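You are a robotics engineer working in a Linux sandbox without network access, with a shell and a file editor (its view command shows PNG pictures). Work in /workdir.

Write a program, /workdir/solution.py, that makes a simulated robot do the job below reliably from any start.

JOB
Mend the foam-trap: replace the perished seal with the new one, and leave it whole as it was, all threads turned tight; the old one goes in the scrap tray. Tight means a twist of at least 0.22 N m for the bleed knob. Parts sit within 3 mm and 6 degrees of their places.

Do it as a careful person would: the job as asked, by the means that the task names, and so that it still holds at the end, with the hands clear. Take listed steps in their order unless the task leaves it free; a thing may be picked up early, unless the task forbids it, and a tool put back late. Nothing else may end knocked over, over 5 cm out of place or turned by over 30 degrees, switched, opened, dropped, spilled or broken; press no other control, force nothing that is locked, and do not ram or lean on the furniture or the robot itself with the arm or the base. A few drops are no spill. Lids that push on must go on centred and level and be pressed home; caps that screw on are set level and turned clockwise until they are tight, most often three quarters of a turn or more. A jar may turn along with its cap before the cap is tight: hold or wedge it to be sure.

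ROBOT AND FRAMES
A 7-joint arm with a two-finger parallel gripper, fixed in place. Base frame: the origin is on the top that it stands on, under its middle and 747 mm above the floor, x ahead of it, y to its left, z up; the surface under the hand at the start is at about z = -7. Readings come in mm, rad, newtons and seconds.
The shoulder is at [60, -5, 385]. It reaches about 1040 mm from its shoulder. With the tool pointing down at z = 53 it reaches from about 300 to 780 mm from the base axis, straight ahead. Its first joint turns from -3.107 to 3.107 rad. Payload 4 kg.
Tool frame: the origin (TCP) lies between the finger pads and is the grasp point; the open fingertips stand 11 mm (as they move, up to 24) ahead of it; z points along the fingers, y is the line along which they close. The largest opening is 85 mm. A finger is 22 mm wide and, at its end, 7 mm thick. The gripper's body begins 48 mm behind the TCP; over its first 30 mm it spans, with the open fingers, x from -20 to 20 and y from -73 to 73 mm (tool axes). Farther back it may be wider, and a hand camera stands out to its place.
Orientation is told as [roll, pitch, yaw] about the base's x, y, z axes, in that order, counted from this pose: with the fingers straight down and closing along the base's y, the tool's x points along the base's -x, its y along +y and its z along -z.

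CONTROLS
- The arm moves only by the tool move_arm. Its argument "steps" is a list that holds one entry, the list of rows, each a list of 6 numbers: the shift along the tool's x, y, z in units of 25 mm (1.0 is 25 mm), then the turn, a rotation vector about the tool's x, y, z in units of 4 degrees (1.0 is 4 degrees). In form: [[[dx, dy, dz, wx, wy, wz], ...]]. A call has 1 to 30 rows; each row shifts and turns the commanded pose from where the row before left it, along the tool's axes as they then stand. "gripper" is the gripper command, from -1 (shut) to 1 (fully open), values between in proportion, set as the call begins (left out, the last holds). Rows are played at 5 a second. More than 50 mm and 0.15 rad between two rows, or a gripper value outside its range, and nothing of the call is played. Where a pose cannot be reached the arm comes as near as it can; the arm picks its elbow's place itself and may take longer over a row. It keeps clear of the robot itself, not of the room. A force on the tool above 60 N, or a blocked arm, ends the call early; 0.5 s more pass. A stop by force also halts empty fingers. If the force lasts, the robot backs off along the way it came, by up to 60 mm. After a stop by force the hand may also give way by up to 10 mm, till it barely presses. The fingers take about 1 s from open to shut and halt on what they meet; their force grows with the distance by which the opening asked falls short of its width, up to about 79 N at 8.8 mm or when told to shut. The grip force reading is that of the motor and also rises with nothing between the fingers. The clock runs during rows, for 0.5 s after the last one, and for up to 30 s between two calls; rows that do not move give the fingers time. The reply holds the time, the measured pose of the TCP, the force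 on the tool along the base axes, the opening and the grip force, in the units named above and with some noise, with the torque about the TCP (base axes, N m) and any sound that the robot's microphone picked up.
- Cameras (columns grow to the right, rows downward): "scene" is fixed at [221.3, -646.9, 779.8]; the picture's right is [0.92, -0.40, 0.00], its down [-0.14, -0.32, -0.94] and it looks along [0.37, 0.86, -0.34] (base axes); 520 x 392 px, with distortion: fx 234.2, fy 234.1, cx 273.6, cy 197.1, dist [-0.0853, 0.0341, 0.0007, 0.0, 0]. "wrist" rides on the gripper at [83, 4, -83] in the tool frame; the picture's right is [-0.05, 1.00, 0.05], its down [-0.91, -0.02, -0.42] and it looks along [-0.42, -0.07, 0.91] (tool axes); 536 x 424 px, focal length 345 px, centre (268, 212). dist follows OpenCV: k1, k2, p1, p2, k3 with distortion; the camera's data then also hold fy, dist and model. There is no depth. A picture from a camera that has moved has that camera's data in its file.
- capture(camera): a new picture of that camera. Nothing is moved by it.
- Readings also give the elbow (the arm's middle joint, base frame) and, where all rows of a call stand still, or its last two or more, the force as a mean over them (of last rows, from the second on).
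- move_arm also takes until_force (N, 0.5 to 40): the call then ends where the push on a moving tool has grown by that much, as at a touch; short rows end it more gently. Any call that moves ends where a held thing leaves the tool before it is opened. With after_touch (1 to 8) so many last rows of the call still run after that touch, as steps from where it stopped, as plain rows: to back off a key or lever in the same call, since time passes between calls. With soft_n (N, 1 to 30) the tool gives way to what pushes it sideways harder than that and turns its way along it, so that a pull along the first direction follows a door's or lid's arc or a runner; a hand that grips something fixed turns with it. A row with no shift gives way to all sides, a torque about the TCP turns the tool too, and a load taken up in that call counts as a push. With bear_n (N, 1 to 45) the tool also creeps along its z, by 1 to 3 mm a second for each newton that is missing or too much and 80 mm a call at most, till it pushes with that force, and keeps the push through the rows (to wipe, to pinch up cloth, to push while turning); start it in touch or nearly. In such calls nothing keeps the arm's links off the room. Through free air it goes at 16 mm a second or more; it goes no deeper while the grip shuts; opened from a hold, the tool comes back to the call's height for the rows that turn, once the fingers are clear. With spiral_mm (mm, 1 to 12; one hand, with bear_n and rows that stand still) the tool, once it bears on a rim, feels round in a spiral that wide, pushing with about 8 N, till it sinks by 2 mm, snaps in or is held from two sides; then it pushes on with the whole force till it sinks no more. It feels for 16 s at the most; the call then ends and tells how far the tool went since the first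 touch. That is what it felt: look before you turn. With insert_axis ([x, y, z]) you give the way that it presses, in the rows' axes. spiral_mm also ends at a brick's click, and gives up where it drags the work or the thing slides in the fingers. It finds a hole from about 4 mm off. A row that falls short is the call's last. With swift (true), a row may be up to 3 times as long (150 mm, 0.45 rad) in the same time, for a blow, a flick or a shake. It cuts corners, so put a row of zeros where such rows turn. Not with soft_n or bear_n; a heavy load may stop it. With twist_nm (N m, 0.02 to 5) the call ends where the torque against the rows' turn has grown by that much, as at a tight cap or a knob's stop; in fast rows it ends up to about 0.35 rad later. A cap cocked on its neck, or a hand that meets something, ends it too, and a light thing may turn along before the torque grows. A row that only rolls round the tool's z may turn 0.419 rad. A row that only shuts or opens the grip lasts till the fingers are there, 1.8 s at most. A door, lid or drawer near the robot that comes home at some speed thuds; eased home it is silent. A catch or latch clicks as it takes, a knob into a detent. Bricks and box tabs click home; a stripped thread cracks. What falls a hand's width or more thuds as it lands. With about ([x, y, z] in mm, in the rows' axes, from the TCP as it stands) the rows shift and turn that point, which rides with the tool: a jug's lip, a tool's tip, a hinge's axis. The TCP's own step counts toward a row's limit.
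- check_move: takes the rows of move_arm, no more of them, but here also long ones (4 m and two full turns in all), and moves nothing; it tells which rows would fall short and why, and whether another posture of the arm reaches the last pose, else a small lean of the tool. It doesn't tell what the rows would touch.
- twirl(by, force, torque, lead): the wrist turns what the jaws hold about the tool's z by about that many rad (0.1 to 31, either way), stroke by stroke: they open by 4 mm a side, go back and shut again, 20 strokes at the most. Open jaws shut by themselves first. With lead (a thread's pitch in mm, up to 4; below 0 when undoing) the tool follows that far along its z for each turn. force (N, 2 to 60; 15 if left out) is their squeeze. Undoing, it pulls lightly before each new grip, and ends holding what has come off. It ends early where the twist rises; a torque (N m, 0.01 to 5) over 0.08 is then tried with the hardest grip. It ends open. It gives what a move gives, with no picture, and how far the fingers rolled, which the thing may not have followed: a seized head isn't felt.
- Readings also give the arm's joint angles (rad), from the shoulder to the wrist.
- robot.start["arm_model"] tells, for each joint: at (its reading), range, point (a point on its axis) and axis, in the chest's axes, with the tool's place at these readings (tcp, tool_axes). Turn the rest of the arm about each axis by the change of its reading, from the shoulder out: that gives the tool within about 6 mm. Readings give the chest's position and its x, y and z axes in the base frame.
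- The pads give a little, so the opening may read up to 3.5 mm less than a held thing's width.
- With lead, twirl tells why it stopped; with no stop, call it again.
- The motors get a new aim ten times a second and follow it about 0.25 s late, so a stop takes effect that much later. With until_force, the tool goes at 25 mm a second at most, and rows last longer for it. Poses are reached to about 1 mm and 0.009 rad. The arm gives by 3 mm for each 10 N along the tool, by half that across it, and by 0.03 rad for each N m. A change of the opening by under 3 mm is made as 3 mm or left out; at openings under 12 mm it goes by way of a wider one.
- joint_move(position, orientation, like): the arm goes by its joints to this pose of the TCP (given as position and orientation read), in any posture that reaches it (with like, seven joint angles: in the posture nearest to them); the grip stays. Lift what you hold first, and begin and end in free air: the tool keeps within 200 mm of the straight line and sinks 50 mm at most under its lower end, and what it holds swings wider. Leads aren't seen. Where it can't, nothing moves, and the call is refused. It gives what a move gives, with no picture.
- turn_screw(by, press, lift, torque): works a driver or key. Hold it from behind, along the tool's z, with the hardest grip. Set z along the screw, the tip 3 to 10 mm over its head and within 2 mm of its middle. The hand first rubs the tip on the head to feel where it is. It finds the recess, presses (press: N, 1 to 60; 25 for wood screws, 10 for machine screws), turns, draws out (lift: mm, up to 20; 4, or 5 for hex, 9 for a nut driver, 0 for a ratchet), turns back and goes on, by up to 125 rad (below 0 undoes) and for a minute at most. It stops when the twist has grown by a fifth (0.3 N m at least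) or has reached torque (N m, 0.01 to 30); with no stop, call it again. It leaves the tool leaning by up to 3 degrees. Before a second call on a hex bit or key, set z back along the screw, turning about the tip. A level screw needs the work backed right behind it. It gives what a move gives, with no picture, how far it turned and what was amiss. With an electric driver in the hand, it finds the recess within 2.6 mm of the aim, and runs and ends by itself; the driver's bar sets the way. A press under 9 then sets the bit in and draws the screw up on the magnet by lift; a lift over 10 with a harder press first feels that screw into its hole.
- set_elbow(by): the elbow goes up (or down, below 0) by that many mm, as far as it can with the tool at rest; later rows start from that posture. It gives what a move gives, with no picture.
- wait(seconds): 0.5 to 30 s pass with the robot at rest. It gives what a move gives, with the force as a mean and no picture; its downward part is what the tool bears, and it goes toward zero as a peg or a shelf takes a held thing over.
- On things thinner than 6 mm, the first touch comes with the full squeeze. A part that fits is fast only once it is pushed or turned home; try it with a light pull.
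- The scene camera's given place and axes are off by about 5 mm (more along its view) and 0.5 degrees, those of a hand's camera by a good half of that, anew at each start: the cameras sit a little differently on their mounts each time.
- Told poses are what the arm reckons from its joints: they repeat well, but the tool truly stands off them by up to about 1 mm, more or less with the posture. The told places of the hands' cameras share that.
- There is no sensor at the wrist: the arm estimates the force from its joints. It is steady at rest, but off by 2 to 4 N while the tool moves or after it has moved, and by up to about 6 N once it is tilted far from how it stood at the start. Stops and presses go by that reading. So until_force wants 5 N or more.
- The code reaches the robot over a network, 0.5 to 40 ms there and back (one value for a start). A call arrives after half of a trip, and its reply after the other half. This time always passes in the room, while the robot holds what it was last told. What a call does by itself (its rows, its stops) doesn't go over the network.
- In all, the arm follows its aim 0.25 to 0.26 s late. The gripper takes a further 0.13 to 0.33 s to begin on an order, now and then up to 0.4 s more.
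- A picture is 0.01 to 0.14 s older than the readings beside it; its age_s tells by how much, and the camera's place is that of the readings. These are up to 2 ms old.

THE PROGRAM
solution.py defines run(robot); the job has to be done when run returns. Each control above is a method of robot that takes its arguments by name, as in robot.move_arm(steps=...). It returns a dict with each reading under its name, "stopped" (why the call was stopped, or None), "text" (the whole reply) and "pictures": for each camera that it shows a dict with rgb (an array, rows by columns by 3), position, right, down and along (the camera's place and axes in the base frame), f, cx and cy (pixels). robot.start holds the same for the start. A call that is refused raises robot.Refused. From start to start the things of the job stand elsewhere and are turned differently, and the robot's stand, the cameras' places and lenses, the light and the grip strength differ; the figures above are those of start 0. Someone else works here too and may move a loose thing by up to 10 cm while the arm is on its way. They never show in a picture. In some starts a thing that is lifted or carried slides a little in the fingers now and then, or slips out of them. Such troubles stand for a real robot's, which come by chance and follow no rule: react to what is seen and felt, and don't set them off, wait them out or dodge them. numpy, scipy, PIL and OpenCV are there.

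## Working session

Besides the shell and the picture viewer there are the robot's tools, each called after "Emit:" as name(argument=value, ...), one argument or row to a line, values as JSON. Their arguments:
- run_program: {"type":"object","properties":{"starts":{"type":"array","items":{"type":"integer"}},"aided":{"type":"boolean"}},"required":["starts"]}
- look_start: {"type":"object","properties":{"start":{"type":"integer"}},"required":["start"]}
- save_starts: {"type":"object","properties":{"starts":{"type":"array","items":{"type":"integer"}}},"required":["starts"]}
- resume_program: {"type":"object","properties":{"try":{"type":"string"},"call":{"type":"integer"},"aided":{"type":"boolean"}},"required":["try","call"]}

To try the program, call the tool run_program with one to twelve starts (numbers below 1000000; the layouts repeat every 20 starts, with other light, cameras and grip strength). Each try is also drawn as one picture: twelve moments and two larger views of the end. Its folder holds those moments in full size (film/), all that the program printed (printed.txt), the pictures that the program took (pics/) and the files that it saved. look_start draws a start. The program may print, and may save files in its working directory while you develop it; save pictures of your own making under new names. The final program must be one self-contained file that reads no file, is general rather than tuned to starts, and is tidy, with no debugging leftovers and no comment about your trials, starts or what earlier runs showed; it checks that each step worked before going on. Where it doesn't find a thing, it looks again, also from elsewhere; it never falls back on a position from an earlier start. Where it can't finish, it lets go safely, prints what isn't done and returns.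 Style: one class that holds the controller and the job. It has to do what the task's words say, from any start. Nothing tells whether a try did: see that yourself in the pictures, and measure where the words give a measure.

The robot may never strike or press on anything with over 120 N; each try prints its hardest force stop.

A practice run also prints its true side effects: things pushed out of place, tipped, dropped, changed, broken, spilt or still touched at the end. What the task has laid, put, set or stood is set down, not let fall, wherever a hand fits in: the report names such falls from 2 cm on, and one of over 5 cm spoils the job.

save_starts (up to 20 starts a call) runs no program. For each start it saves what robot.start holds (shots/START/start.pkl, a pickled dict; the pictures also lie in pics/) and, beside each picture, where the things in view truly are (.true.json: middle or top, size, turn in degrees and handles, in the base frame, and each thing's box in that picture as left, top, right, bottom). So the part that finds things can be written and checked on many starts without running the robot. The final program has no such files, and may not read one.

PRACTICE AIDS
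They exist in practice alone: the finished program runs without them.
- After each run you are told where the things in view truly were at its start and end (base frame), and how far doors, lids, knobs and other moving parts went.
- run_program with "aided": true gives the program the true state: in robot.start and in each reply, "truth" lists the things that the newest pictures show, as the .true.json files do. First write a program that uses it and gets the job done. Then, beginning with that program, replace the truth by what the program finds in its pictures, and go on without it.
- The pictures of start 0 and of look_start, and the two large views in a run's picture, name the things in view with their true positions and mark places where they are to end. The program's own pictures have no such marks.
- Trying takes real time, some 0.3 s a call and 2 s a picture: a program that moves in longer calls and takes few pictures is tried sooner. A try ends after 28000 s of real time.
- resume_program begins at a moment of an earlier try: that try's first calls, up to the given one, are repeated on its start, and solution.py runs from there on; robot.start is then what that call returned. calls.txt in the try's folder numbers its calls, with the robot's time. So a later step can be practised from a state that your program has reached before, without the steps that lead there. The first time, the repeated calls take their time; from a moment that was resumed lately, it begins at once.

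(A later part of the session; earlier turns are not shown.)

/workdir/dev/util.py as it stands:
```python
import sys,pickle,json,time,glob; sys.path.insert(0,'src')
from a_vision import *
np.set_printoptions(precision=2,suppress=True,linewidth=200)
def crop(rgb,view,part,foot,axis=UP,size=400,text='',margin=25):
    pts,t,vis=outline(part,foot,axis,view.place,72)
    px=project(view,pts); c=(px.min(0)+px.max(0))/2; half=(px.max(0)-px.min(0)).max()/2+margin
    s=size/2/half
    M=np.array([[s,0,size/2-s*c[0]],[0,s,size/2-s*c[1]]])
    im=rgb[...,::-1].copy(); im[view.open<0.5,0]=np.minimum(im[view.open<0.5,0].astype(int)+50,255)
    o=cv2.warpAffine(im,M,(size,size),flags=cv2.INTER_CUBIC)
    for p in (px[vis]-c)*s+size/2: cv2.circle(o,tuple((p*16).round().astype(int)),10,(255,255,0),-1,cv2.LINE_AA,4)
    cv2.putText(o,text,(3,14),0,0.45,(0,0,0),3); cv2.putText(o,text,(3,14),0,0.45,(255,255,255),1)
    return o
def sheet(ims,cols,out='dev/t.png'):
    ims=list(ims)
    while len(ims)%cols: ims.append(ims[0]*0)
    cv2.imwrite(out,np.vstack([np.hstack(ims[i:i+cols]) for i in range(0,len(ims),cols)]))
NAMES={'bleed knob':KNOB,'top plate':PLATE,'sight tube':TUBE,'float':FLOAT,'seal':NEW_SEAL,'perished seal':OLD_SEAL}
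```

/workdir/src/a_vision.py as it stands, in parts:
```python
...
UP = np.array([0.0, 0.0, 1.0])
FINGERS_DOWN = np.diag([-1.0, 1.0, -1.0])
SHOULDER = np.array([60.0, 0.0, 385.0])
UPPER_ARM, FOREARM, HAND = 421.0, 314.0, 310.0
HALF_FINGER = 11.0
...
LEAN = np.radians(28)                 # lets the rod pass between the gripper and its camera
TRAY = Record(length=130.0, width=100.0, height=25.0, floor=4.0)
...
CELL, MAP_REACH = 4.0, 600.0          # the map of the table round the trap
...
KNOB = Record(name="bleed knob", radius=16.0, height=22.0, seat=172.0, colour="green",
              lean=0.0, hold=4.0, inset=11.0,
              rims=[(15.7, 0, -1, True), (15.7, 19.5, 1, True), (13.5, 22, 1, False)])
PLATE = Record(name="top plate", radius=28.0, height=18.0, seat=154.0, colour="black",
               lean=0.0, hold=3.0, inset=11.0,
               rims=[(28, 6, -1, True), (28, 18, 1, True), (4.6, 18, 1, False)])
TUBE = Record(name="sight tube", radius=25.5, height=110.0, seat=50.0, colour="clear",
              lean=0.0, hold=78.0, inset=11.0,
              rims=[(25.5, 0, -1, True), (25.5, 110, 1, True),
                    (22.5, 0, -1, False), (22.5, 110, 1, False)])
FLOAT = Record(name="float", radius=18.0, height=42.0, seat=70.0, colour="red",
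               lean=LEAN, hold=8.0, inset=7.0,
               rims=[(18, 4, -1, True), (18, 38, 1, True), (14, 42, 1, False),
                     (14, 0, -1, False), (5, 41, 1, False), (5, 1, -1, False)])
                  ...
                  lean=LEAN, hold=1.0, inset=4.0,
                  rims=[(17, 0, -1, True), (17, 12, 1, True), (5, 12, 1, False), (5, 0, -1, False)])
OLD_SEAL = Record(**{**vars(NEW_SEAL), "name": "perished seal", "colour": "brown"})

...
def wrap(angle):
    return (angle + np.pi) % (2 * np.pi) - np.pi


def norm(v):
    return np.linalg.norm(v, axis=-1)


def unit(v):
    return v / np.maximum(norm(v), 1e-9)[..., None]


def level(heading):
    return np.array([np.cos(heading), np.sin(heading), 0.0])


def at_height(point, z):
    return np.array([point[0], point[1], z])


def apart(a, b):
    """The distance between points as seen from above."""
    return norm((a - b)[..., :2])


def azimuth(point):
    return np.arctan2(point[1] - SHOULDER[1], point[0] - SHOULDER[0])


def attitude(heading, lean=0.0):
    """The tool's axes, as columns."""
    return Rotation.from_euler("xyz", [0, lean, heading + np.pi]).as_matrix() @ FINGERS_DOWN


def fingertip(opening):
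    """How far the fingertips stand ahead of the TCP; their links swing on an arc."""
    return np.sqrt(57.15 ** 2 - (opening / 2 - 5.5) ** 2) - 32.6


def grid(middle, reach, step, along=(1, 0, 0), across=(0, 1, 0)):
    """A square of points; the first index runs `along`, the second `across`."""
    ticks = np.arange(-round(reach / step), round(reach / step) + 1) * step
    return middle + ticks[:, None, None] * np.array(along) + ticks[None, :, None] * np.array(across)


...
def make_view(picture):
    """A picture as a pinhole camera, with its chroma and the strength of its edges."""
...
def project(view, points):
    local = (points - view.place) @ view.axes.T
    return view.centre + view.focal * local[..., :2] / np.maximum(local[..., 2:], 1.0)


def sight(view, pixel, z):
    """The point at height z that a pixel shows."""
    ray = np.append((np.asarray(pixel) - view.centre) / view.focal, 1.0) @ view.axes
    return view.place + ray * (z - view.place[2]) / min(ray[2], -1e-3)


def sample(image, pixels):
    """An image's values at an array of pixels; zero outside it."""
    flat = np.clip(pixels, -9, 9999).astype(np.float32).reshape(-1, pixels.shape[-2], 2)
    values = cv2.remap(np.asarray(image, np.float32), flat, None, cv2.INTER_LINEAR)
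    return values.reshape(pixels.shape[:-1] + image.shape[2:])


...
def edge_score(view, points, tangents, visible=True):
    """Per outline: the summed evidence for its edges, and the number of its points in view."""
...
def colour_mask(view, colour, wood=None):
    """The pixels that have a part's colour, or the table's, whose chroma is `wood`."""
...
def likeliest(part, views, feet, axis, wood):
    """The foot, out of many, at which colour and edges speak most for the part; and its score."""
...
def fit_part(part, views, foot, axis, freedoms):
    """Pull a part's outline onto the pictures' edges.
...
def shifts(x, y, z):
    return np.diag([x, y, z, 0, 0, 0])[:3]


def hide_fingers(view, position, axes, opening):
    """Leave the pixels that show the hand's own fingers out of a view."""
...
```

View /workdir/dev/t.png

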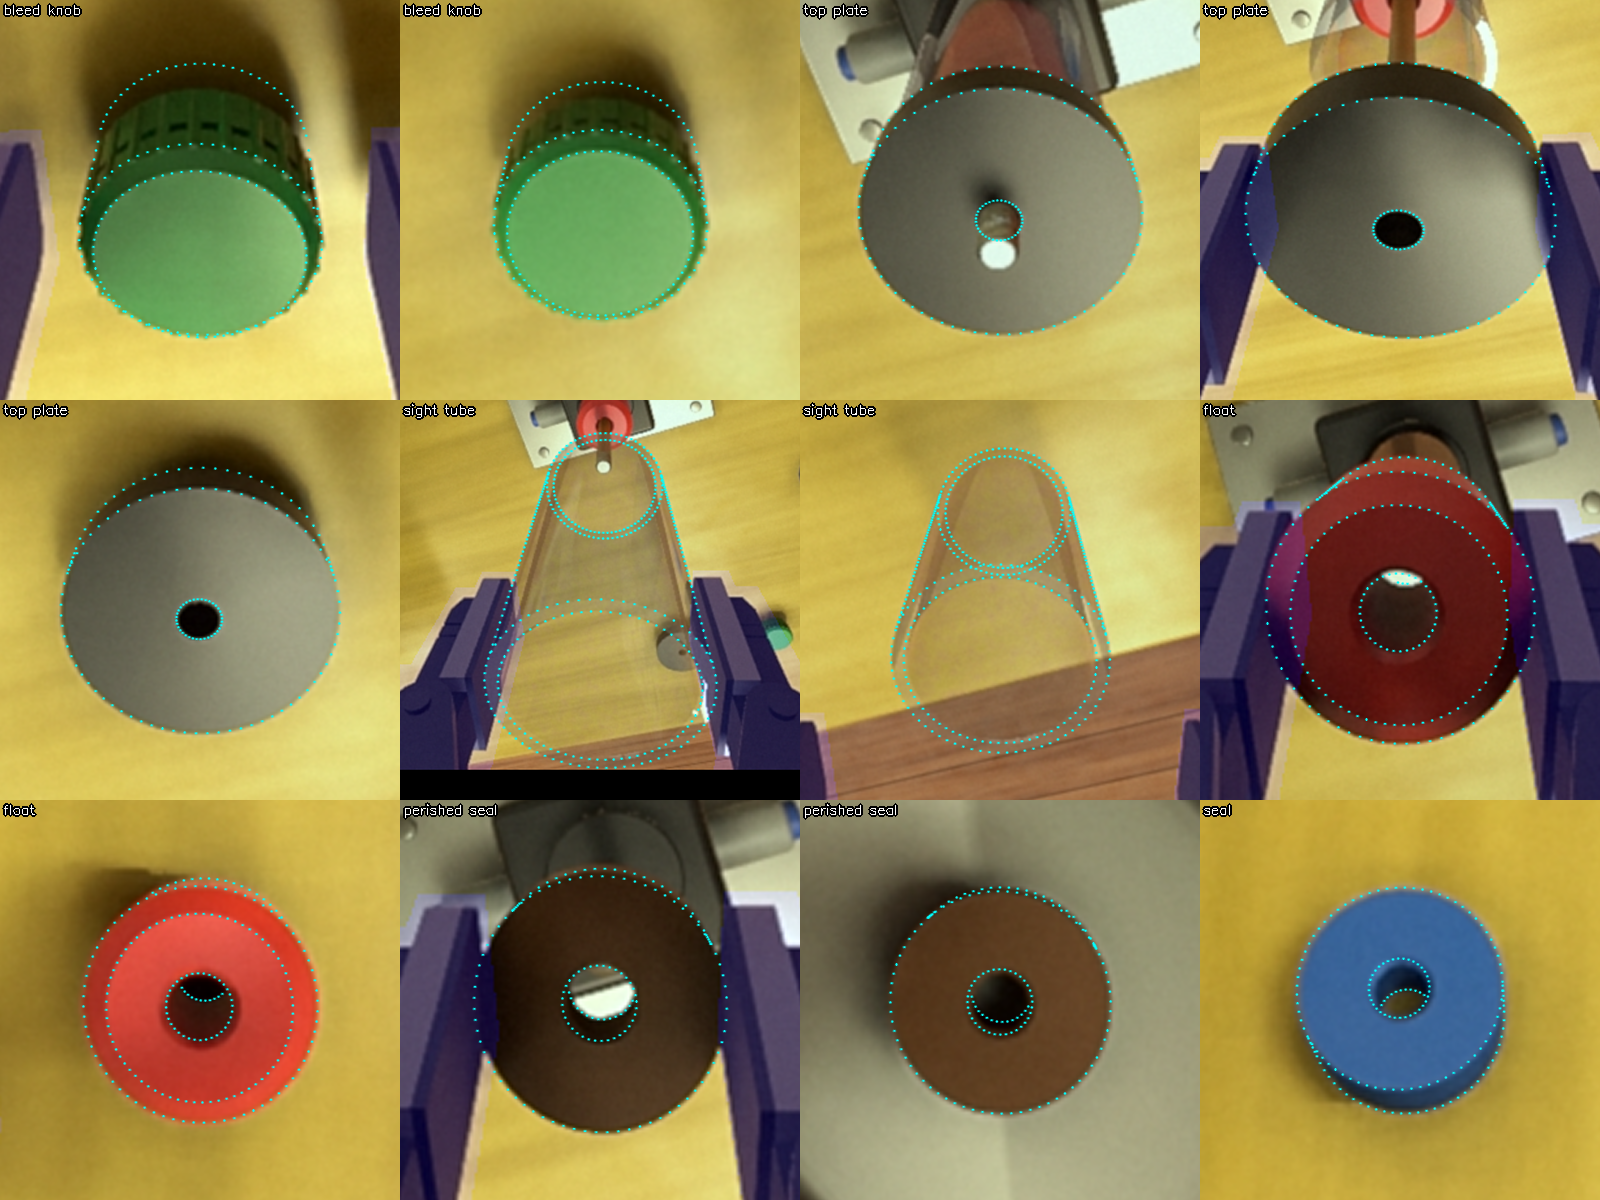

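```bash
cd /workdir; python - <<'E'
s=open('src/a_vision.py').read()
s=s.replace("rims=[(15.7, 0, -1, True), (15.7, 19.5, 1, True), (13.5, 22, 1, False)]","rims=[(16, 2, -1, True), (16, 20, 1, True), (14, 22, 1, False)]")
s=s.replace("(4.6, 18, 1, False)","(4.3, 18, 1, False)").replace("(22.5, 0, -1, False), (22.5, 110, 1, False)","(22.2, 0, -1, False), (22.2, 110, 1, False)")
s=s.replace("rims=[(17, 0, -1, True), (17, 12, 1, True), (5, 12, 1, False), (5, 0, -1, False)])","rims=[(17, 0, -1, True), (17, 12, 1, True),\n                        (4.8, 12, 1, False), (4.8, 0, -1, False)])")
s+='''

def without_green(view):
    """A view less the knob, which hides some of the top plate."""
    green = cv2.dilate(colour_mask(view, "green").astype(np.uint8), np.ones((5, 5)))
    return Record(**{**vars(view), "open": view.open * (1 - green)})


def knob_guesses(view):
    """(merit, place) for each green spot that could be the knob on top of the trap."""
    _, _, stats, middles = cv2.connectedComponentsWithStats(colour_mask(view, "green").astype(np.uint8))
    guesses = []
    for area, pixel in zip(stats[1:, cv2.CC_STAT_AREA], middles[1:]):
        place = sight(view, pixel, KNOB.seat + 8)
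        size = np.sqrt(area) * ((place - view.place) @ view.axes[2]) / view.focal[0]
        if 12 < size < 60 and 230 < apart(place, SHOULDER) < 760:
            below = np.array([at_height(place, z) for z in range(60, 120, 5)])
            redness = sample(view.chroma @ [1.0, -1.0], project(view, below)).max()
            guesses.append((np.clip(redness, 0, 0.5) - 2 * abs(np.log(size / 30)), place))
    return guesses


def table_chroma(views, trap):
    """The table's colour, taken from a ring round the trap."""
    ring = grid(trap, 260, 10)
    ring = ring[(apart(ring, trap) > 110) & (apart(ring, trap) < 260)]
    values = [sample(v.chroma, project(v, ring))[sample(v.open, project(v, ring)) > 0.9] for v in views]
    return np.median(np.concatenate(values), 0)


def bare_votes(views, points, wood):
    """For each point: in how many views it shows bare table, and in how many it shows at all."""
    pixels = [project(view, points) for view in views]
    bare = sum(sample(colour_mask(v, "wood", wood) * v.open, p) for v, p in zip(views, pixels))
    return bare, sum(sample(v.open, p) for v, p in zip(views, pixels))


def tray_gap(points, middle, turn):
    """How far points lie outside the tray's rim as seen from above; below zero inside it."""
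    local = np.abs((points - middle) @ np.array([level(turn), level(turn + np.pi / 2)]).T)
    return (local - [TRAY.length / 2, TRAY.width / 2]).max(-1)


def tray_rim(turn):
    """Points on the straight stretches of the tray's rim, from its middle, with their tangents."""
    points, tangents = [], []
    for quarter, (out, run) in enumerate([(TRAY.length, TRAY.width), (TRAY.width, TRAY.length)] * 2):
        normal, tangent = level(turn + quarter * np.pi / 2), level(turn + (quarter + 1) * np.pi / 2)
        points += [normal * (out / 2 - 1) + tangent * run * t for t in np.linspace(-0.4, 0.4, 12)]
        tangents += [tangent] * 12
    return np.array(points), np.array(tangents)


def find_tray(views, near, reach, trap, wood):
    """The tray as a patch of its size that is not table, set exactly by its rim's edges."""
    points = grid(at_height(near, trap[2] + TRAY.height), reach + 90, CELL)
    bare, seen = bare_votes(views, points - 8 * UP, wood)
    foreign = ((seen - 2 * bare) / np.maximum(seen, 1)).astype(np.float32)
    allowed = (apart(points, trap) > 95) & (apart(points, near) <= reach)
    turns = np.radians(np.arange(0, 180, 10))
    patches = []
    for turn in turns:
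        gap = tray_gap(grid(np.zeros(3), 104, CELL), np.zeros(3), turn)
        inside, around = gap < -2, (gap > 6) & (gap < 20)
        kernel = inside / inside.sum() - around / around.sum()
        patches.append(cv2.filter2D(foreign, -1, kernel / 2, borderType=cv2.BORDER_CONSTANT))
    best = Record(middle=near, turn=0.0, score=0.0)
    for _ in range(3):
        merit = np.array(patches) * allowed
        which, row, column = np.unravel_index(merit.argmax(), merit.shape)
        middles = grid(points[row, column], 14, 1.5).reshape(-1, 1, 3)
        for turn in turns[which] + np.radians(np.arange(-12, 13, 1.5)):
            rim, tangents = tray_rim(turn)
            evidence, count = np.sum([edge_score(v, middles + rim, tangents) for v in views], 0)
            score = evidence / (count + 10) * merit.max()
            if score.max() > best.score:
                best = Record(middle=at_height(middles[score.argmax(), 0], trap[2]), turn=turn,
                              score=score.max())
        allowed &= apart(points, points[row, column]) > 60
    return best
'''
open('src/a_vision.py','w').write(s)
E
cat > src/b_arm.py <<'E'


# ---------------------------------------------------------------- the hand's room and reach

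def grip_pose(part, foot, heading):
    """Where the TCP goes to grip a part that stands on `foot`."""
    axes = attitude(heading, part.lean)
    corner = foot + part.hold * UP - part.inset * level(heading)
    return corner + HALF_FINGER * axes[:, 0] - fingertip(2 * part.radius) * axes[:, 2]


def hand_balls(opening):
    """Balls (x, y, z, radius) in the tool's frame that cover the fingers, hand and cameras."""
    pad, tip = opening / 2, fingertip(opening)
    side = [(0, pad + 6, tip - 9, 11), (0, pad + 8, tip - 30, 13), (0, pad + 22, -30, 19),
            (0, 52, -62, 22), (55, 25, -150, 30)]
    middle = [(0, 0, -120, 42), (-42, 0, -100, 26), (82, 0, -95, 24), (0, 0, -190, 42),
              (0, 0, -250, 45), (0, 0, -310, 55)]
    return np.array(side + [(x, -y, z, r) for x, y, z, r in side] + middle, float)


def strain(position, heading, lean):
    """Zero where the arm, elbow up, takes a pose with ease; 1 or more near the end of its travel."""
    axes = attitude(heading, lean)
    span = position - HAND * axes[:, 2] - SHOULDER
    length = norm(span)
    slope = np.arcsin(span[2] / length) - np.arccos(np.clip(
        (length ** 2 + FOREARM ** 2 - UPPER_ARM ** 2) / (2 * length * FOREARM), -1, 1))
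    forearm = np.cos(slope) * unit(at_height(span, 0)) + np.sin(slope) * UP
    bend = np.arccos(np.clip(forearm @ axes[:, 2], -1, 1))
    roll = np.arccos(np.clip(unit(np.cross(axes[:, 2], forearm)) @ axes[:, 1], -1, 1))
    return max(0.0, (length - 660) / 55, (310 - length) / 45, (290 - norm(span[:2])) / 70,
               (0.5 - bend) / 0.4, (bend - 1.7) / 0.25, (roll - 2.3) / 0.5)


class JobError(Exception):
    """A step failed in a way that the job cannot make good."""


class FoamTrapJob:
    """The controller and the job."""

    def __init__(self, robot):
        self.robot = robot
        self.aim, self.aim_axes = np.zeros(3), np.eye(3)    # the pose that the arm was last told
        self.read(robot.start)
        self.camera_shift, self.camera_turn = np.zeros(3), np.zeros(3)
        self.trap = None                  # where the rod's axis meets the table
        self.trap_heading = None          # the hand's heading for all work on the rod
        self.wood = self.room = self.tray = None
        self.stack = [OLD_SEAL, FLOAT, TUBE, PLATE, KNOB]
        self.loose = {}                   # part's name -> its part, foot and axis off the trap
        self.held = None                  # the gripped part, its foot and axis in the tool's frame

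    # ------------------------------------------------------------ controller

    def read(self, reply, trust=1.0):
        """Take in a reply. Readings are coarse, so the told pose follows them only by `trust`."""
        self.position = np.array(reply["position"], float)
        self.axes = Rotation.from_euler("xyz", reply["orientation"]).as_matrix() @ FINGERS_DOWN
        self.opening = float(reply["gripper_width"])
        self.force = np.array(reply["wrist_force"], float)
        self.twist = float(reply["moment"][2])
        self.aim = self.aim + trust * (self.position - self.aim)
        slip = Rotation.from_matrix(self.axes @ self.aim_axes.T).as_rotvec()
        self.aim_axes = Rotation.from_rotvec(trust * slip).as_matrix() @ self.aim_axes
        unwound = azimuth(self.position) + reply["joint angles"][6]
        self.heading = unwound + wrap(np.arctan2(self.aim_axes[1, 0], self.aim_axes[0, 0]) - unwound)
        self.lean = np.arcsin(self.aim_axes[2, 0])
        return reply["stopped"]

    def move(self, goal, heading=None, lean=None, step=40.0, **options):
        """Go straight to a pose, `step` mm a row. Tells whether the hand got there unstopped."""
        start, first_heading, first_lean = self.aim, self.heading, self.lean
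        outward = azimuth(start) + wrap(azimuth(goal) - azimuth(start))
        heading = first_heading if heading is None else outward + wrap(heading - outward)
        lean = first_lean if lean is None else lean
        turn = abs(heading - first_heading) + abs(lean - first_lean)
        count = int(np.ceil(max(norm(goal - start) / step, turn / 0.12, 1)))
        for shares in np.array_split(np.arange(1, count + 1) / count, int(np.ceil(count / 30))):
            rows = []
            for share in shares:
                place = start + share * (goal - start)
                axes = attitude(first_heading + share * (heading - first_heading),
                                first_lean + share * (lean - first_lean))
                rotation = Rotation.from_matrix(self.aim_axes.T @ axes).as_rotvec(degrees=True)
                rows.append(np.append((place - self.aim) @ self.aim_axes / 25, rotation / 4).tolist())
                self.aim, self.aim_axes = place, axes
            reply = self.robot.move_arm(steps=[rows], **options)
            short = bool(reply["stopped"]) or norm(reply["position"] - self.aim) > 4
            if short:
                way = unit(goal - start)
                self.aim = start + way * ((reply["position"] - start) @ way)
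            astray = short and (turn > 0.03 or norm(reply["position"] - self.aim) > 2)
            self.read(reply, 1.0 if astray else 0.35)
            if short:
                return False
        return True

    def set_jaws(self, opening, rest=1):
        reply = self.robot.move_arm(steps=[[[0.0] * 6] * rest],
                                    gripper=float(np.clip(opening / 42.5 - 1, -1, 1)))
        self.read(reply, 1.0 if reply["stopped"] else 0.0)

    def look(self):
        """A view from the hand's camera, corrected for how it truly sits on its bracket."""
        view = make_view(self.robot.capture(camera="wrist")["pictures"]["wrist"])
        view.place += self.axes @ self.camera_shift
        view.axes = Rotation.from_rotvec(self.axes @ self.camera_turn).apply(view.axes)
        hide_fingers(view, self.position, self.axes, self.opening)
        return view

    def unfold(self):
        """Bring the arm, high over the table, into its elbow-up posture with the wrist unwound."""
        outward = azimuth(self.position)
        place = at_height(SHOULDER + level(outward) * np.clip(apart(self.position, SHOULDER), 400, 500), 420)
        try:
            self.read(self.robot.joint_move(
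                position=place.tolist(), orientation=[0.0, 0.0, float(wrap(outward + np.pi))],
                like=[float(outward), 0.3, 0.0, 1.4, 0.0, 1.4, 0.0]))
        except self.robot.Refused:
            self.move(place, outward, 0.0)

    def look_down(self, spot, side, height=400.0):
        """A view from high over a spot, or from as near to that as the arm comes with ease."""
        easy = at_height(SHOULDER + level(azimuth(spot)) * 480, height)
        for share in np.linspace(0, 1, 21):
            place = (1 - share) * at_height(spot, height) + share * easy
            if strain(place, azimuth(spot) + side, LEAN) < 0.5:
                break
        if self.aim[2] < 320:
            self.move(at_height(self.aim, 320))
        self.move(place, azimuth(spot) + side, LEAN)
        return self.look()

    # ------------------------------------------------------------ finding the things

    def find_trap(self):
        """Try each green spot from close by; with none left, sweep the table for more."""
        guesses = [g for picture in self.robot.start["pictures"].values()
                   for g in knob_guesses(make_view(picture))]
        sweep = [SHOULDER + 500 * level(np.clip(azimuth(self.position) + turn, -2.6, 2.6))
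                 for turn in (0, 0.7, -0.7, 1.3, -1.3)]
        self.unfold()
        tried = []
        while guesses or sweep:
            if not guesses:
                guesses = knob_guesses(self.look_down(sweep.pop(0), 0.0, 450))
                guesses += knob_guesses(make_view(self.robot.capture(camera="scene")["pictures"]["scene"]))
                continue
            guesses.sort(key=lambda guess: guess[0])
            place = guesses.pop()[1]
            if any(apart(place, other) < 50 for other in tried):
                continue
            tried.append(place)
            views = [self.look_down(place + 50 * level(azimuth(place) + 2 * side), side, 360)
                     for side in (0.7, -0.7)]
            feet = np.array([grid(at_height(place, KNOB.seat + z), 90, 2) for z in (-20, -8, 4, 16)])
            foot, score = likeliest(KNOB, views, feet, UP, None)
            knob = fit_part(KNOB, views, foot, UP, shifts(5, 5, 10))
            plate = fit_part(PLATE, [without_green(v) for v in views], knob.foot - PLATE.height * UP,
                             UP, shifts(5, 5, 10))
            if score > 0.08 and plate.match > 0.2:
                self.trap = plate.foot - PLATE.seat * UP
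                self.wood = table_chroma(views, self.trap)
                return
        raise JobError("the foam-trap was not found")

    def sight_plate(self):
        """Where one new picture puts the top plate, with the hand's axes and the line of sight."""
        view = self.look()
        knob, _ = likeliest(KNOB, [view], grid(self.trap + KNOB.seat * UP, 16, 1), UP, self.wood)
        rim = [without_green(view)]
        foot, _ = likeliest(PLATE, rim, grid(knob - PLATE.height * UP, 5, 0.5), UP, self.wood)
        fit = fit_part(PLATE, rim, foot, UP, shifts(6, 6, 8))
        return Record(foot=fit.foot, match=fit.match, axes=self.axes,
                      ray=fit.foot + PLATE.height * UP - view.place)

    def calibrate(self):
        """Look at the top plate from all round, and solve for its place and the camera's mount."""
        outward = azimuth(self.trap)
        poses = [(300, outward - 2.3, 0.0), (300, outward + 0.8, 0.0)]
        poses += [(225, outward + side, 0.0) for side in (2.3, 0.8, -0.8, -2.3)]
        poses += [(225, outward + side, LEAN) for side in (-1.3, 1.3)]
        sightings = []
        for height, heading, lean in poses:
            self.move(self.trap + height * UP, heading, lean)
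            sightings.append(self.sight_plate())
        sightings = [s for s in sightings if s.match > 0.3]
        if len(sightings) < 5:
            raise JobError("the top of the foam-trap could not be measured")
        rows, values = [np.diag([0, 0, 0] + [1 / 3.0] * 3 + [1 / 0.005] * 3)], [np.zeros(9)]
        for s in sightings:
            along = np.outer(unit(s.ray), unit(s.ray))
            weight = (np.eye(3) - along) / 0.4 + along / (0.6 * (norm(s.ray) / 150) ** 2)
            rows.append(weight @ np.hstack([np.eye(3), -s.axes, np.cross(s.ray, s.axes.T).T]))
            values.append(weight @ s.foot)
        solution = np.linalg.lstsq(np.vstack(rows), np.concatenate(values), rcond=None)[0]
        foot, self.camera_shift, self.camera_turn = np.split(solution, 3)
        self.trap = foot - PLATE.seat * UP
E
cat > dev/hook.py <<'E'


# ---- development logging ----
import pickle as _pk, time as _time
np.set_printoptions(precision=2, suppress=True, linewidth=200)
class _Spy:
    def __init__(s, robot):
        s.r = robot; s.start = robot.start; s.Refused = robot.Refused; s.last = robot.start; s.log = []; s.truth = {}; s.n = 0; s.job = None; s.ctx = []
        s.tr(robot.start)
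    def tr(s, r):
        for t in r.get('truth', []):
            if 'centre' in t or t['name'] not in s.truth or 'top' in s.truth[t['name']]: s.truth[t['name']] = t
    def __getattr__(s, name):
        def call(**k):
            s.n += 1
            r = getattr(s.r, name)(**k)
            if name == 'capture':
                s.tr(r); j = s.job
                p = dict(r['pictures'][k['camera']]); p['rgb'] = cv2.imencode('.png', np.asarray(p['rgb'], np.uint8))[1]
                s.log.append(dict(n=s.n, cam=k['camera'], pic=p, truth=dict(s.truth), ctx=list(s.ctx), position=j.position, axes=j.axes, opening=j.opening, aim=j.aim,
                                  shift=j.camera_shift, turn=j.camera_turn, wood=j.wood, trap=j.trap, held=j.held and j.held.part.name))
            elif 'position' in r:
                s.last = r
                skip = ('stopped','text','t','position','orientation','wrist_force','moment','gripper_width','finger_force','joint angles','elbow','chest position','chest axes','truth','pictures','mean force')
                ex = {a: b for a, b in r.items() if a not in skip and not a.startswith('joints allow') and not a.startswith('stopped in')}
                print('    #%d' % s.n, name, r['t'], r['position'], 'F', r['wrist_force'], 'Mz', r['moment'][2], 'w', r['gripper_width'], r['finger_force'], 'q', r['joint angles'], ('STOP ' + r['stopped'][:110]) if r['stopped'] else '', ('EX ' + str(ex)) if ex else '')
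            return r
        return call
def _fmt(x):
    if isinstance(x, Record):
        if hasattr(x, 'rims'): return x.name
        if hasattr(x, 'edges'): return 'view'
        return '{' + ' '.join('%s=%s' % (k, _fmt(v)) for k, v in vars(x).items() if k not in ('axes', 'ray')) + '}'
    if isinstance(x, (list, tuple)): return '(' + ','.join(_fmt(y) for y in x) + ')'
    if isinstance(x, np.ndarray) and x.size > 9: return 'arr'
    if isinstance(x, (float, np.floating)): return '%.2f' % x
    return str(x)
_SPY = None
def _true(a):
    for x in a:
        if isinstance(x, Record) and hasattr(x, 'rims'):
            t = _SPY.truth.get(x.name.replace('new ', ''))
            if t: return ' TRUE %s tilt %s' % (np.array(t['centre']) - [0, 0, x.height / 2], t['tilt'])
    return ''
def _traced(f, name):
    def g(*a, **k):
        args = [x for x in a if not isinstance(x, FoamTrapJob)]
        _SPY.ctx.append(name + ':' + ','.join(x.name for x in args if isinstance(x, Record) and hasattr(x, 'rims')))
        try: r = f(*a, **k)
        finally: _SPY.ctx.pop()
        print('  ' * len(_SPY.ctx) + '@%d' % _SPY.n, name, _fmt([x for x in args if not isinstance(x, (list, np.ndarray))]), '->', _fmt(r), _true(args))
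        return r
    return g
for _n in ('likeliest', 'fit_part', 'find_tray'):
    globals()[_n] = _traced(globals()[_n], _n)
for _n, _f in list(vars(FoamTrapJob).items()):
    if callable(_f) and _n not in ('__init__', 'read', 'move', 'set_jaws', 'look', 'clearance', 'room_at', 'holding', 'carry_pose', 'held_foot', 'travel', 'rise', 'look_down'):
        setattr(FoamTrapJob, _n, _traced(_f, _n))
def run(robot):
    global _SPY
    _SPY = _Spy(robot); job = _SPY.job = FoamTrapJob(_SPY); t0 = _time.time()
    try:
        _main(job)
    finally:
        _pk.dump(_SPY.log, open('log.pkl', 'wb'))
        print(' ' * 3000)
        print('END real %.0f s, pics %d' % (_time.time() - t0, len(_SPY.log)), 'trap', job.trap, job.camera_shift, job.camera_turn * 1000)
E
cat > dev/main1.py <<'E'
def _main(job):
    job.find_trap(); job.calibrate()
    for side in (1.75,0,-1.75):
        job.look_down(job.trap+130*level(azimuth(job.trap)+side),side)
    h=azimuth(job.trap)
    job.move(job.trap+300*UP,h,0.0); job.set_jaws(42)
    job.move(job.trap+205*UP,h,0.0); job.move(job.trap+188*UP,h,0.0,step=1.0,until_force=6)
    print('TOUCH',job.position[2]-fingertip(job.opening)-172,job.force,job.trap,_SPY.truth['top plate'])
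    job.move(job.trap+260*UP)
E
sed -i "s/print(' ' \* 3000)/pass/" dev/hook.py
cat src/a_vision.py src/b_arm.py dev/hook.py dev/main1.py > solution.py; python -c "import solution"; python - <<'E'
s=open('/workdir/dev/hook.py').read()
s=s.replace("import pickle as _pk, time as _time","import pickle as _pk, time as _time, builtins as _b\n_OUT = []\ndef print(*a): _OUT.append(' '.join(str(x) for x in a))")
s=s.replace("        pass\n        print('END","        open('trace.txt', 'w').write('\\n'.join(_OUT) + '\\n')\n        _b.print('\\n'.join(l for l in _OUT if not l.lstrip().startswith(('#', '@')))[-600:])\n        _b.print('END")
open('/workdir/dev/hook.py','w').write(s)
E
cat src/a_vision.py src/b_arm.py dev/hook.py dev/main1.py > solution.py
```

```text
(no output)
```

Emit:
run_program(
  starts=[4,18],
  aided=true,
)

```text
start 4: the program ran to its end; ended at 46 s after 33 calls; force stops 0; side effects: none; picture: runs/009_start4/film.png
truly, at the start (base frame, mm): seal middle [92.0, -435.0, 5.0], turned -178.0 degrees; float middle [135.0, -311.0, 90.0], turned -84.0 degrees; sight tube middle [135.0, -311.0, 104.0], turned -84.0 degrees; top plate middle [135.0, -311.0, 162.0], turned -84.0 degrees; bleed knob middle [135.0, -311.0, 182.0], turned -84.0 degrees; perished seal middle [135.0, -311.0, 63.0], turned -84.0 degrees; scrap tray top [214.0, -545.0, 3.0], turned -121.0 degrees
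truly, at the end (base frame, mm): seal middle [92.0, -435.0, 5.0], turned -178.0 degrees; float middle [135.0, -311.0, 90.0], turned -84.0 degrees; sight tube middle [135.0, -311.0, 104.0], turned -84.0 degrees; top plate middle [135.0, -311.0, 162.0], turned -84.0 degrees; bleed knob middle [135.0, -311.0, 182.0], turned -84.0 degrees; perished seal middle [135.0, -311.0, 63.0], turned -84.0 degrees; scrap tray top [214.0, -545.0, 3.0], turned -121.0 degrees; scrap tray middle [214.0, -545.0, 12.0], turned -121.0 degrees; leaflet middle [372.0, -39.0, 132.0], turned -82.0 degrees
TOUCH -0.8796553281302408 [ 0.4 -0.2  2. ] [ 135.6  -309.97   -8.66] {'name': 'top plate', 'centre': [135.0, -311.0, 162.0], 'size': [56.0, 56.0, 18.0], 'yaw': -84.0, 'tilt': 0, 'foot_top_z': [153.0, 171.0]}
END real 41 s, pics 13 trap [ 135.6  -309.97   -8.66] [-0.58 -1.53 -1.66] [ 1.06 -0.55  1.1 ]

start 18: the program ran to its end; ended at 69 s after 33 calls; force stops 0; side effects: none; picture: runs/009_start18/film.png
truly, at the start (base frame, mm): seal middle [257.0, 453.0, -1.0], turned -63.0 degrees; float middle [270.0, 569.0, 84.0], turned -84.0 degrees; sight tube middle [270.0, 569.0, 98.0], turned -84.0 degrees; top plate middle [270.0, 569.0, 156.0], turned -84.0 degrees; bleed knob middle [270.0, 569.0, 178.0], turned -5.0 degrees; perished seal middle [270.0, 569.0, 57.0], turned -84.0 degrees; scrap tray top [290.0, 331.0, -3.0], turned 10.0 degrees; line powder tin middle [692.0, 178.0, 59.0], turned -96.0 degrees
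truly, at the end (base frame, mm): seal middle [257.0, 453.0, -1.0], turned -63.0 degrees; float middle [270.0, 569.0, 84.0], turned -84.0 degrees; sight tube middle [270.0, 569.0, 98.0], turned -84.0 degrees; top plate middle [270.0, 569.0, 156.0], turned -84.0 degrees; bleed knob middle [270.0, 569.0, 178.0], turned -5.0 degrees; perished seal middle [270.0, 569.0, 57.0], turned -84.0 degrees; scrap tray top [290.0, 331.0, -3.0], turned 10.0 degrees; scrap tray middle [290.0, 331.0, 6.0], turned 10.0 degrees; leaflet middle [459.0, 886.0, 126.0], turned -91.0 degrees
TOUCH -6.707931246321209 [ 1.6 -0.7  1.2] [270.13 568.82  -7.41] {'name': 'top plate', 'centre': [270.0, 569.0, 156.0], 'size': [56.0, 56.0, 18.0], 'yaw': -84.0, 'tilt': 0, 'foot_top_z': [147.0, 165.0]}
END real 54 s, pics 13 trap [270.13 568.82  -7.41] [-2.68 -0.19  0.28] [2.96 4.34 2.2 ]
```

```bash
cd /workdir; ls runs; cut -c1-210 runs/*_start18/trace.txt | grep -v likeliest
```

```text
002_start19
003_start19
004_start0
005_start0
006_start0
007_start0
008_start0
009_start18
009_start4
    #1 joint_move 7.9 [493.1, 227.5, 420.0] F [-0.2, -1.1, 0.4] Mz -0.01 w 85.2 0.1 q [0.511, 0.435, 0.047, 1.255, -0.017, 1.454, 0.017]  
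  @1 unfold () -> None 
    #2 move_arm 11.8 [232.5, 594.1, 361.4] F [0.5, -0.4, -1.0] Mz -0.13 w 85.2 0.1 q [0.813, 0.606, -0.503, 1.361, -0.084, 0.88, 0.838]  
    #4 move_arm 15.1 [325.2, 558.3, 360.2] F [2.8, -0.4, -0.7] Mz 0.09 w 85.2 0.0 q [1.518, 0.562, 0.354, 1.386, 0.215, 0.892, -0.929]  
  @5 fit_part (bleed knob) -> {foot=[270.43 568.32 165.72] axis=[0. 0. 1.] match=0.43}  TRUE [270. 569. 167.] tilt 0
  @5 fit_part (top plate) -> {foot=[271.53 568.41 143.2 ] axis=[0. 0. 1.] match=0.46}  TRUE [270. 569. 147.] tilt 0
@5 find_trap () -> None 
    #6 move_arm 19.2 [271.7, 568.5, 289.7] F [-0.2, -0.1, 1.0] Mz 0.07 w 85.2 0.0 q [1.433, 0.831, 0.508, 1.03, -0.375, 1.367, -2.077]  
    @7 fit_part (top plate) -> {foot=[269.72 567.25 146.32] axis=[0. 0. 1.] match=0.84}  TRUE [270. 569. 147.] tilt 0
  @7 sight_plate () -> {foot=[269.72 567.25 146.32] match=0.84} 
    #8 move_arm 25.0 [272.1, 568.2, 290.1] F [1.9, -0.4, 0.6] Mz 0.1 w 85.2 0.0 q [1.131, 0.813, -0.188, 1.012, 0.143, 1.328, 0.723]  
    @9 fit_part (top plate) -> {foot=[270.64 570.21 145.52] axis=[0. 0. 1.] match=0.80}  TRUE [270. 569. 147.] tilt 0
  @9 sight_plate () -> {foot=[270.64 570.21 145.52] match=0.80} 
    #10 move_arm 28.2 [271.9, 568.3, 213.6] F [1.1, -2.7, 1.4] Mz 0.1 w 85.2 0.0 q [0.977, 0.935, -0.525, 1.124, 0.449, 1.19, 2.03]  
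    @11 fit_part (top plate) -> {foot=[267.78 567.99 146.83] axis=[0. 0. 1.] match=0.86}  TRUE [270. 569. 147.] tilt 0
  @11 sight_plate () -> {foot=[267.78 567.99 146.83] match=0.86} 
    #12 move_arm 31.4 [271.6, 568.6, 214.0] F [-0.5, 0.4, 0.4] Mz 0.02 w 85.2 0.0 q [1.134, 0.88, -0.168, 1.133, 0.141, 1.14, 0.712]  
    @13 fit_part (top plate) -> {foot=[270.34 570.87 147.07] axis=[0. 0. 1.] match=0.85}  TRUE [270. 569. 147.] tilt 0
  @13 sight_plate () -> {foot=[270.34 570.87 147.07] match=0.85} 
    #14 move_arm 34.9 [271.7, 568.8, 214.3] F [-0.2, -0.7, -0.5] Mz 0.0 w 85.2 0.1 q [1.302, 0.871, 0.194, 1.141, -0.166, 1.143, -0.693]  
    @15 fit_part (top plate) -> {foot=[272.66 569.91 148.07] axis=[0. 0. 1.] match=0.74}  TRUE [270. 569. 147.] tilt 0
  @15 sight_plate () -> {foot=[272.66 569.91 148.07] match=0.74} 
    #16 move_arm 38.1 [271.5, 568.1, 213.5] F [2.2, 0.6, 0.5] Mz 0.08 w 85.2 0.1 q [1.47, 0.908, 0.557, 1.161, -0.464, 1.19, -2.007]  
    @17 fit_part (top plate) -> {foot=[270.3  566.47 147.28] axis=[0. 0. 1.] match=0.88}  TRUE [270. 569. 147.] tilt 0
  @17 sight_plate () -> {foot=[270.3  566.47 147.28] match=0.88} 
    #18 move_arm 41.3 [272.3, 568.5, 214.6] F [2.3, 0.1, -0.5] Mz -0.01 w 85.2 0.1 q [1.752, 0.92, 0.599, 1.29, 0.024, 0.969, -1.471]  
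    @19 fit_part (top plate) -> {foot=[271.48 567.69 148.35] axis=[0. 0. 1.] match=0.86}  TRUE [270. 569. 147.] tilt 0
  @19 sight_plate () -> {foot=[271.48 567.69 148.35] match=0.86} 
    #20 move_arm 46.3 [272.0, 568.0, 214.4] F [-2.7, -1.1, 1.4] Mz -0.13 w 85.2 0.0 q [0.518, 1.126, -1.061, 1.251, 0.499, 1.037, 1.148]  
    @21 fit_part (top plate) -> {foot=[269.42 570.67 148.09] axis=[0. 0. 1.] match=0.77}  TRUE [270. 569. 147.] tilt 0
  @21 sight_plate () -> {foot=[269.42 570.67 148.09] match=0.77} 
@21 calibrate () -> None 
    #22 move_arm 47.6 [271.4, 568.4, 320.0] F [-0.4, 0.0, -3.1] Mz -0.11 w 85.2 0.0 q [0.534, 0.995, -1.112, 1.119, 0.415, 1.241, 1.134]  
    #23 move_arm 49.3 [140.3, 574.6, 399.6] F [-2.4, -0.6, -0.9] Mz -0.04 w 85.2 0.0 q [0.897, 1.026, -1.208, 0.717, 0.454, 1.758, 1.508]  
    #25 move_arm 53.3 [315.4, 691.2, 400.1] F [1.1, -0.5, -0.7] Mz -0.04 w 85.2 0.1 q [0.986, 0.784, -0.569, 0.923, 0.504, 1.044, -0.248]  
    #27 move_arm 57.3 [372.4, 488.7, 400.7] F [0.9, -1.6, 1.5] Mz 0.11 w 85.2 0.0 q [1.243, 0.817, 0.03, 0.749, 0.436, 1.754, -1.929]  
    #29 move_arm 62.1 [269.9, 568.4, 292.0] F [1.9, 1.5, 0.1] Mz 0.0 w 85.2 0.1 q [0.984, 0.869, -0.567, 0.997, 0.435, 1.384, -0.244]  
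    #30 move_arm 63.5 [270.1, 568.6, 292.0] F [1.9, 1.5, 0.2] Mz 0.01 w 42.0 0.1 q [0.984, 0.869, -0.567, 0.997, 0.435, 1.384, -0.244]  
    #31 move_arm 64.6 [270.3, 568.7, 197.8] F [0.1, -1.1, 0.5] Mz -0.01 w 42.0 0.1 q [0.965, 0.962, -0.559, 1.14, 0.492, 1.166, -0.298]  
    #32 move_arm 68.3 [270.3, 568.9, 187.7] F [1.6, -0.7, 1.2] Mz 0.09 w 42.0 0.3 q [0.967, 0.974, -0.552, 1.148, 0.496, 1.147, -0.302] STOP stopped in row 16: the force on the tool changed by as much as was as
TOUCH -6.707931246321209 [ 1.6 -0.7  1.2] [270.13 568.82  -7.41] {'name': 'top plate', 'centre': [270.0, 569.0, 156.0], 'size': [56.0, 56.0, 18.0], 'yaw': -84.0, 'tilt': 0, 'foot_top_z': [147.0, 165.0]}
    #33 move_arm 69.3 [269.9, 568.7, 252.8] F [-0.7, -0.4, -0.6] Mz 0.0 w 42.0 0.1 q [0.969, 0.901, -0.569, 1.073, 0.456, 1.281, -0.269]  
```

```bash
cd /workdir; cut -c1-210 runs/009_start4/trace.txt | grep -v 'sight_plate' | head -40; cat >> dev/util.py <<'E'
def load(run):
    log=pickle.load(open(f'{run}/log.pkl','rb'))
    for e in log: e['pic']['rgb']=cv2.imdecode(e['pic']['rgb'],1)
    return log
def view_of(e,shift=None,turn=None):
    v=make_view(e['pic']); v.rgb=e['pic']['rgb']
    if e['cam']=='wrist':
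        v.place+=e['axes']@(e['shift'] if shift is None else shift)
        v.axes=Rotation.from_rotvec(e['axes']@(e['turn'] if turn is None else turn)).apply(v.axes)
        hide_fingers(v,e['position'],e['axes'],e['opening'])
    return v
def tfoot(e,part):
    return np.array(e['truth'][part.name.replace('new ','')]['centre'])-UP*part.height/2
E
```

```text
    #1 joint_move 4.3 [-71.0, -377.8, 419.8] F [-0.1, 0.8, 2.0] Mz 0.13 w 85.1 0.0 q [-1.939, 0.225, -0.038, 1.557, 0.009, 1.363, -0.007]  
  @1 unfold () -> None 
    #2 move_arm 8.0 [191.3, -325.1, 359.9] F [-1.0, 1.0, 0.7] Mz 0.1 w 85.1 0.0 q [-1.688, -0.01, -0.122, 2.162, -0.592, 0.836, 1.454]  
    #4 move_arm 11.6 [87.9, -350.0, 359.7] F [0.6, 0.3, 1.4] Mz 0.04 w 85.1 0.0 q [-2.862, -0.211, -1.489, 2.136, 0.234, 0.705, -1.011]  
  @5 likeliest (bleed knob,None) -> ([ 132.93 -311.16  164.  ],0.41)  TRUE [ 135. -311.  171.] tilt 0
  @5 fit_part (bleed knob) -> {foot=[ 132.91 -310.89  165.9 ] axis=[0. 0. 1.] match=0.40}  TRUE [ 135. -311.  171.] tilt 0
  @5 fit_part (top plate) -> {foot=[ 132.79 -309.91  144.02] axis=[0. 0. 1.] match=0.49}  TRUE [ 135. -311.  153.] tilt 0
@5 find_trap () -> None 
    #6 move_arm 13.0 [94.5, -344.6, 351.4] F [-0.3, -0.2, 0.7] Mz 0.13 w 85.1 0.0 q [-3.068, -0.426, -1.508, 2.07, -0.14, 0.815, -0.791]  EX {'out of reach, approached as far as the arm can': 'row 3 (row 3: joi
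    @7 likeliest (bleed knob) -> ([ 132.79 -308.91  162.02],0.46)  TRUE [ 135. -311.  171.] tilt 0
    @7 likeliest (top plate) -> ([ 133.79 -308.91  144.02],0.46)  TRUE [ 135. -311.  153.] tilt 0
    @7 fit_part (top plate) -> {foot=[ 133.13 -309.49  144.  ] axis=[0. 0. 1.] match=0.74}  TRUE [ 135. -311.  153.] tilt 0
    #8 move_arm 15.5 [109.5, -333.1, 330.8] F [-0.7, 1.1, 1.3] Mz 0.02 w 85.1 0.2 q [-3.067, -0.19, -1.506, 2.159, -0.213, 0.721, -0.038]  EX {'out of reach, approached as far as the arm can': 'row 8 (row 8: jo
    @9 likeliest (bleed knob) -> ([ 132.79 -309.91  162.02],0.45)  TRUE [ 135. -311.  171.] tilt 0
    @9 likeliest (top plate) -> ([ 133.79 -309.91  144.02],0.48)  TRUE [ 135. -311.  153.] tilt 0
    @9 fit_part (top plate) -> {foot=[ 133.51 -310.73  143.78] axis=[0. 0. 1.] match=0.76}  TRUE [ 135. -311.  153.] tilt 0
    #10 move_arm 16.3 [110.0, -332.7, 330.7] F [0.4, 0.5, 1.9] Mz -0.01 w 85.1 0.0 q [-3.056, -0.178, -1.501, 2.162, -0.209, 0.716, 0.0]  EX {'out of reach, approached as far as the arm can': 'row 1 (row 1: joi
    @11 likeliest (bleed knob) -> ([ 132.79 -310.91  162.02],0.44)  TRUE [ 135. -311.  171.] tilt 0
    @11 likeliest (top plate) -> ([ 133.79 -310.41  144.02],0.48)  TRUE [ 135. -311.  153.] tilt 0
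    @11 fit_part (top plate) -> {foot=[ 133.58 -311.    143.45] axis=[0. 0. 1.] match=0.73}  TRUE [ 135. -311.  153.] tilt 0
    #12 move_arm 17.1 [110.3, -332.9, 330.1] F [0.0, 1.1, 1.0] Mz 0.1 w 85.1 0.1 q [-3.079, -0.162, -1.52, 2.161, -0.208, 0.714, 0.016]  EX {'out of reach, approached as far as the arm can': 'row 1 (row 1: join
    @13 likeliest (bleed knob) -> ([ 133.79 -310.91  162.02],0.44)  TRUE [ 135. -311.  171.] tilt 0
    @13 likeliest (top plate) -> ([ 133.79 -310.41  144.02],0.46)  TRUE [ 135. -311.  153.] tilt 0
    @13 fit_part (top plate) -> {foot=[ 133.57 -310.87  143.55] axis=[0. 0. 1.] match=0.72}  TRUE [ 135. -311.  153.] tilt 0
    #14 move_arm 17.8 [110.3, -332.6, 329.7] F [-0.2, 1.2, 1.5] Mz 0.12 w 85.1 0.0 q [-3.077, -0.164, -1.52, 2.162, -0.208, 0.714, 0.016]  EX {'out of reach, approached as far as the arm can': 'row 1 (row 1: jo
    @15 likeliest (bleed knob) -> ([ 133.79 -310.91  162.02],0.45)  TRUE [ 135. -311.  171.] tilt 0
    @15 likeliest (top plate) -> ([ 133.79 -310.91  144.02],0.44)  TRUE [ 135. -311.  153.] tilt 0
    @15 fit_part (top plate) -> {foot=[ 133.54 -310.9   143.63] axis=[0. 0. 1.] match=0.73}  TRUE [ 135. -311.  153.] tilt 0
    #16 move_arm 18.6 [111.1, -332.5, 329.4] F [-0.8, 0.6, 2.0] Mz 0.2 w 85.1 0.0 q [-3.065, -0.182, -1.51, 2.166, -0.215, 0.71, -0.005]  EX {'out of reach, approached as far as the arm can': 'row 1 (row 1: joi
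    @17 likeliest (bleed knob) -> ([ 133.79 -310.91  162.02],0.43)  TRUE [ 135. -311.  171.] tilt 0
    @17 likeliest (top plate) -> ([ 133.79 -309.91  144.02],0.46)  TRUE [ 135. -311.  153.] tilt 0
    @17 fit_part (top plate) -> {foot=[ 133.61 -310.53  143.46] axis=[0. 0. 1.] match=0.73}  TRUE [ 135. -311.  153.] tilt 0
    #18 move_arm 19.6 [114.4, -331.5, 319.0] F [-0.7, 0.5, 2.5] Mz 0.2 w 85.1 0.1 q [-3.068, -0.255, -1.494, 2.204, -0.314, 0.665, -0.017]  EX {'out of reach, approached as far as the arm can': 'row 2 (row 2: j
    @19 likeliest (bleed knob) -> ([ 133.79 -310.91  162.02],0.43)  TRUE [ 135. -311.  171.] tilt 0
    @19 likeliest (top plate) -> ([ 134.29 -309.91  144.02],0.47)  TRUE [ 135. -311.  153.] tilt 0
    @19 fit_part (top plate) -> {foot=[ 133.72 -310.68  143.89] axis=[0. 0. 1.] match=0.72}  TRUE [ 135. -311.  153.] tilt 0
    #20 move_arm 20.8 [118.0, -328.0, 305.2] F [-0.7, 0.4, 1.4] Mz 0.04 w 85.1 0.0 q [-3.065, -0.171, -1.515, 2.288, -0.337, 0.534, 0.271]  EX {'out of reach, approached as far as the arm can': 'row 3 (row 3: j
    @21 likeliest (bleed knob) -> ([ 133.79 -311.91  162.02],0.43)  TRUE [ 135. -311.  171.] tilt 0
    @21 likeliest (top plate) -> ([ 133.79 -311.41  144.02],0.44)  TRUE [ 135. -311.  153.] tilt 0
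    @21 fit_part (top plate) -> {foot=[ 133.64 -311.81  144.78] axis=[0. 0. 1.] match=0.70}  TRUE [ 135. -311.  153.] tilt 0
```

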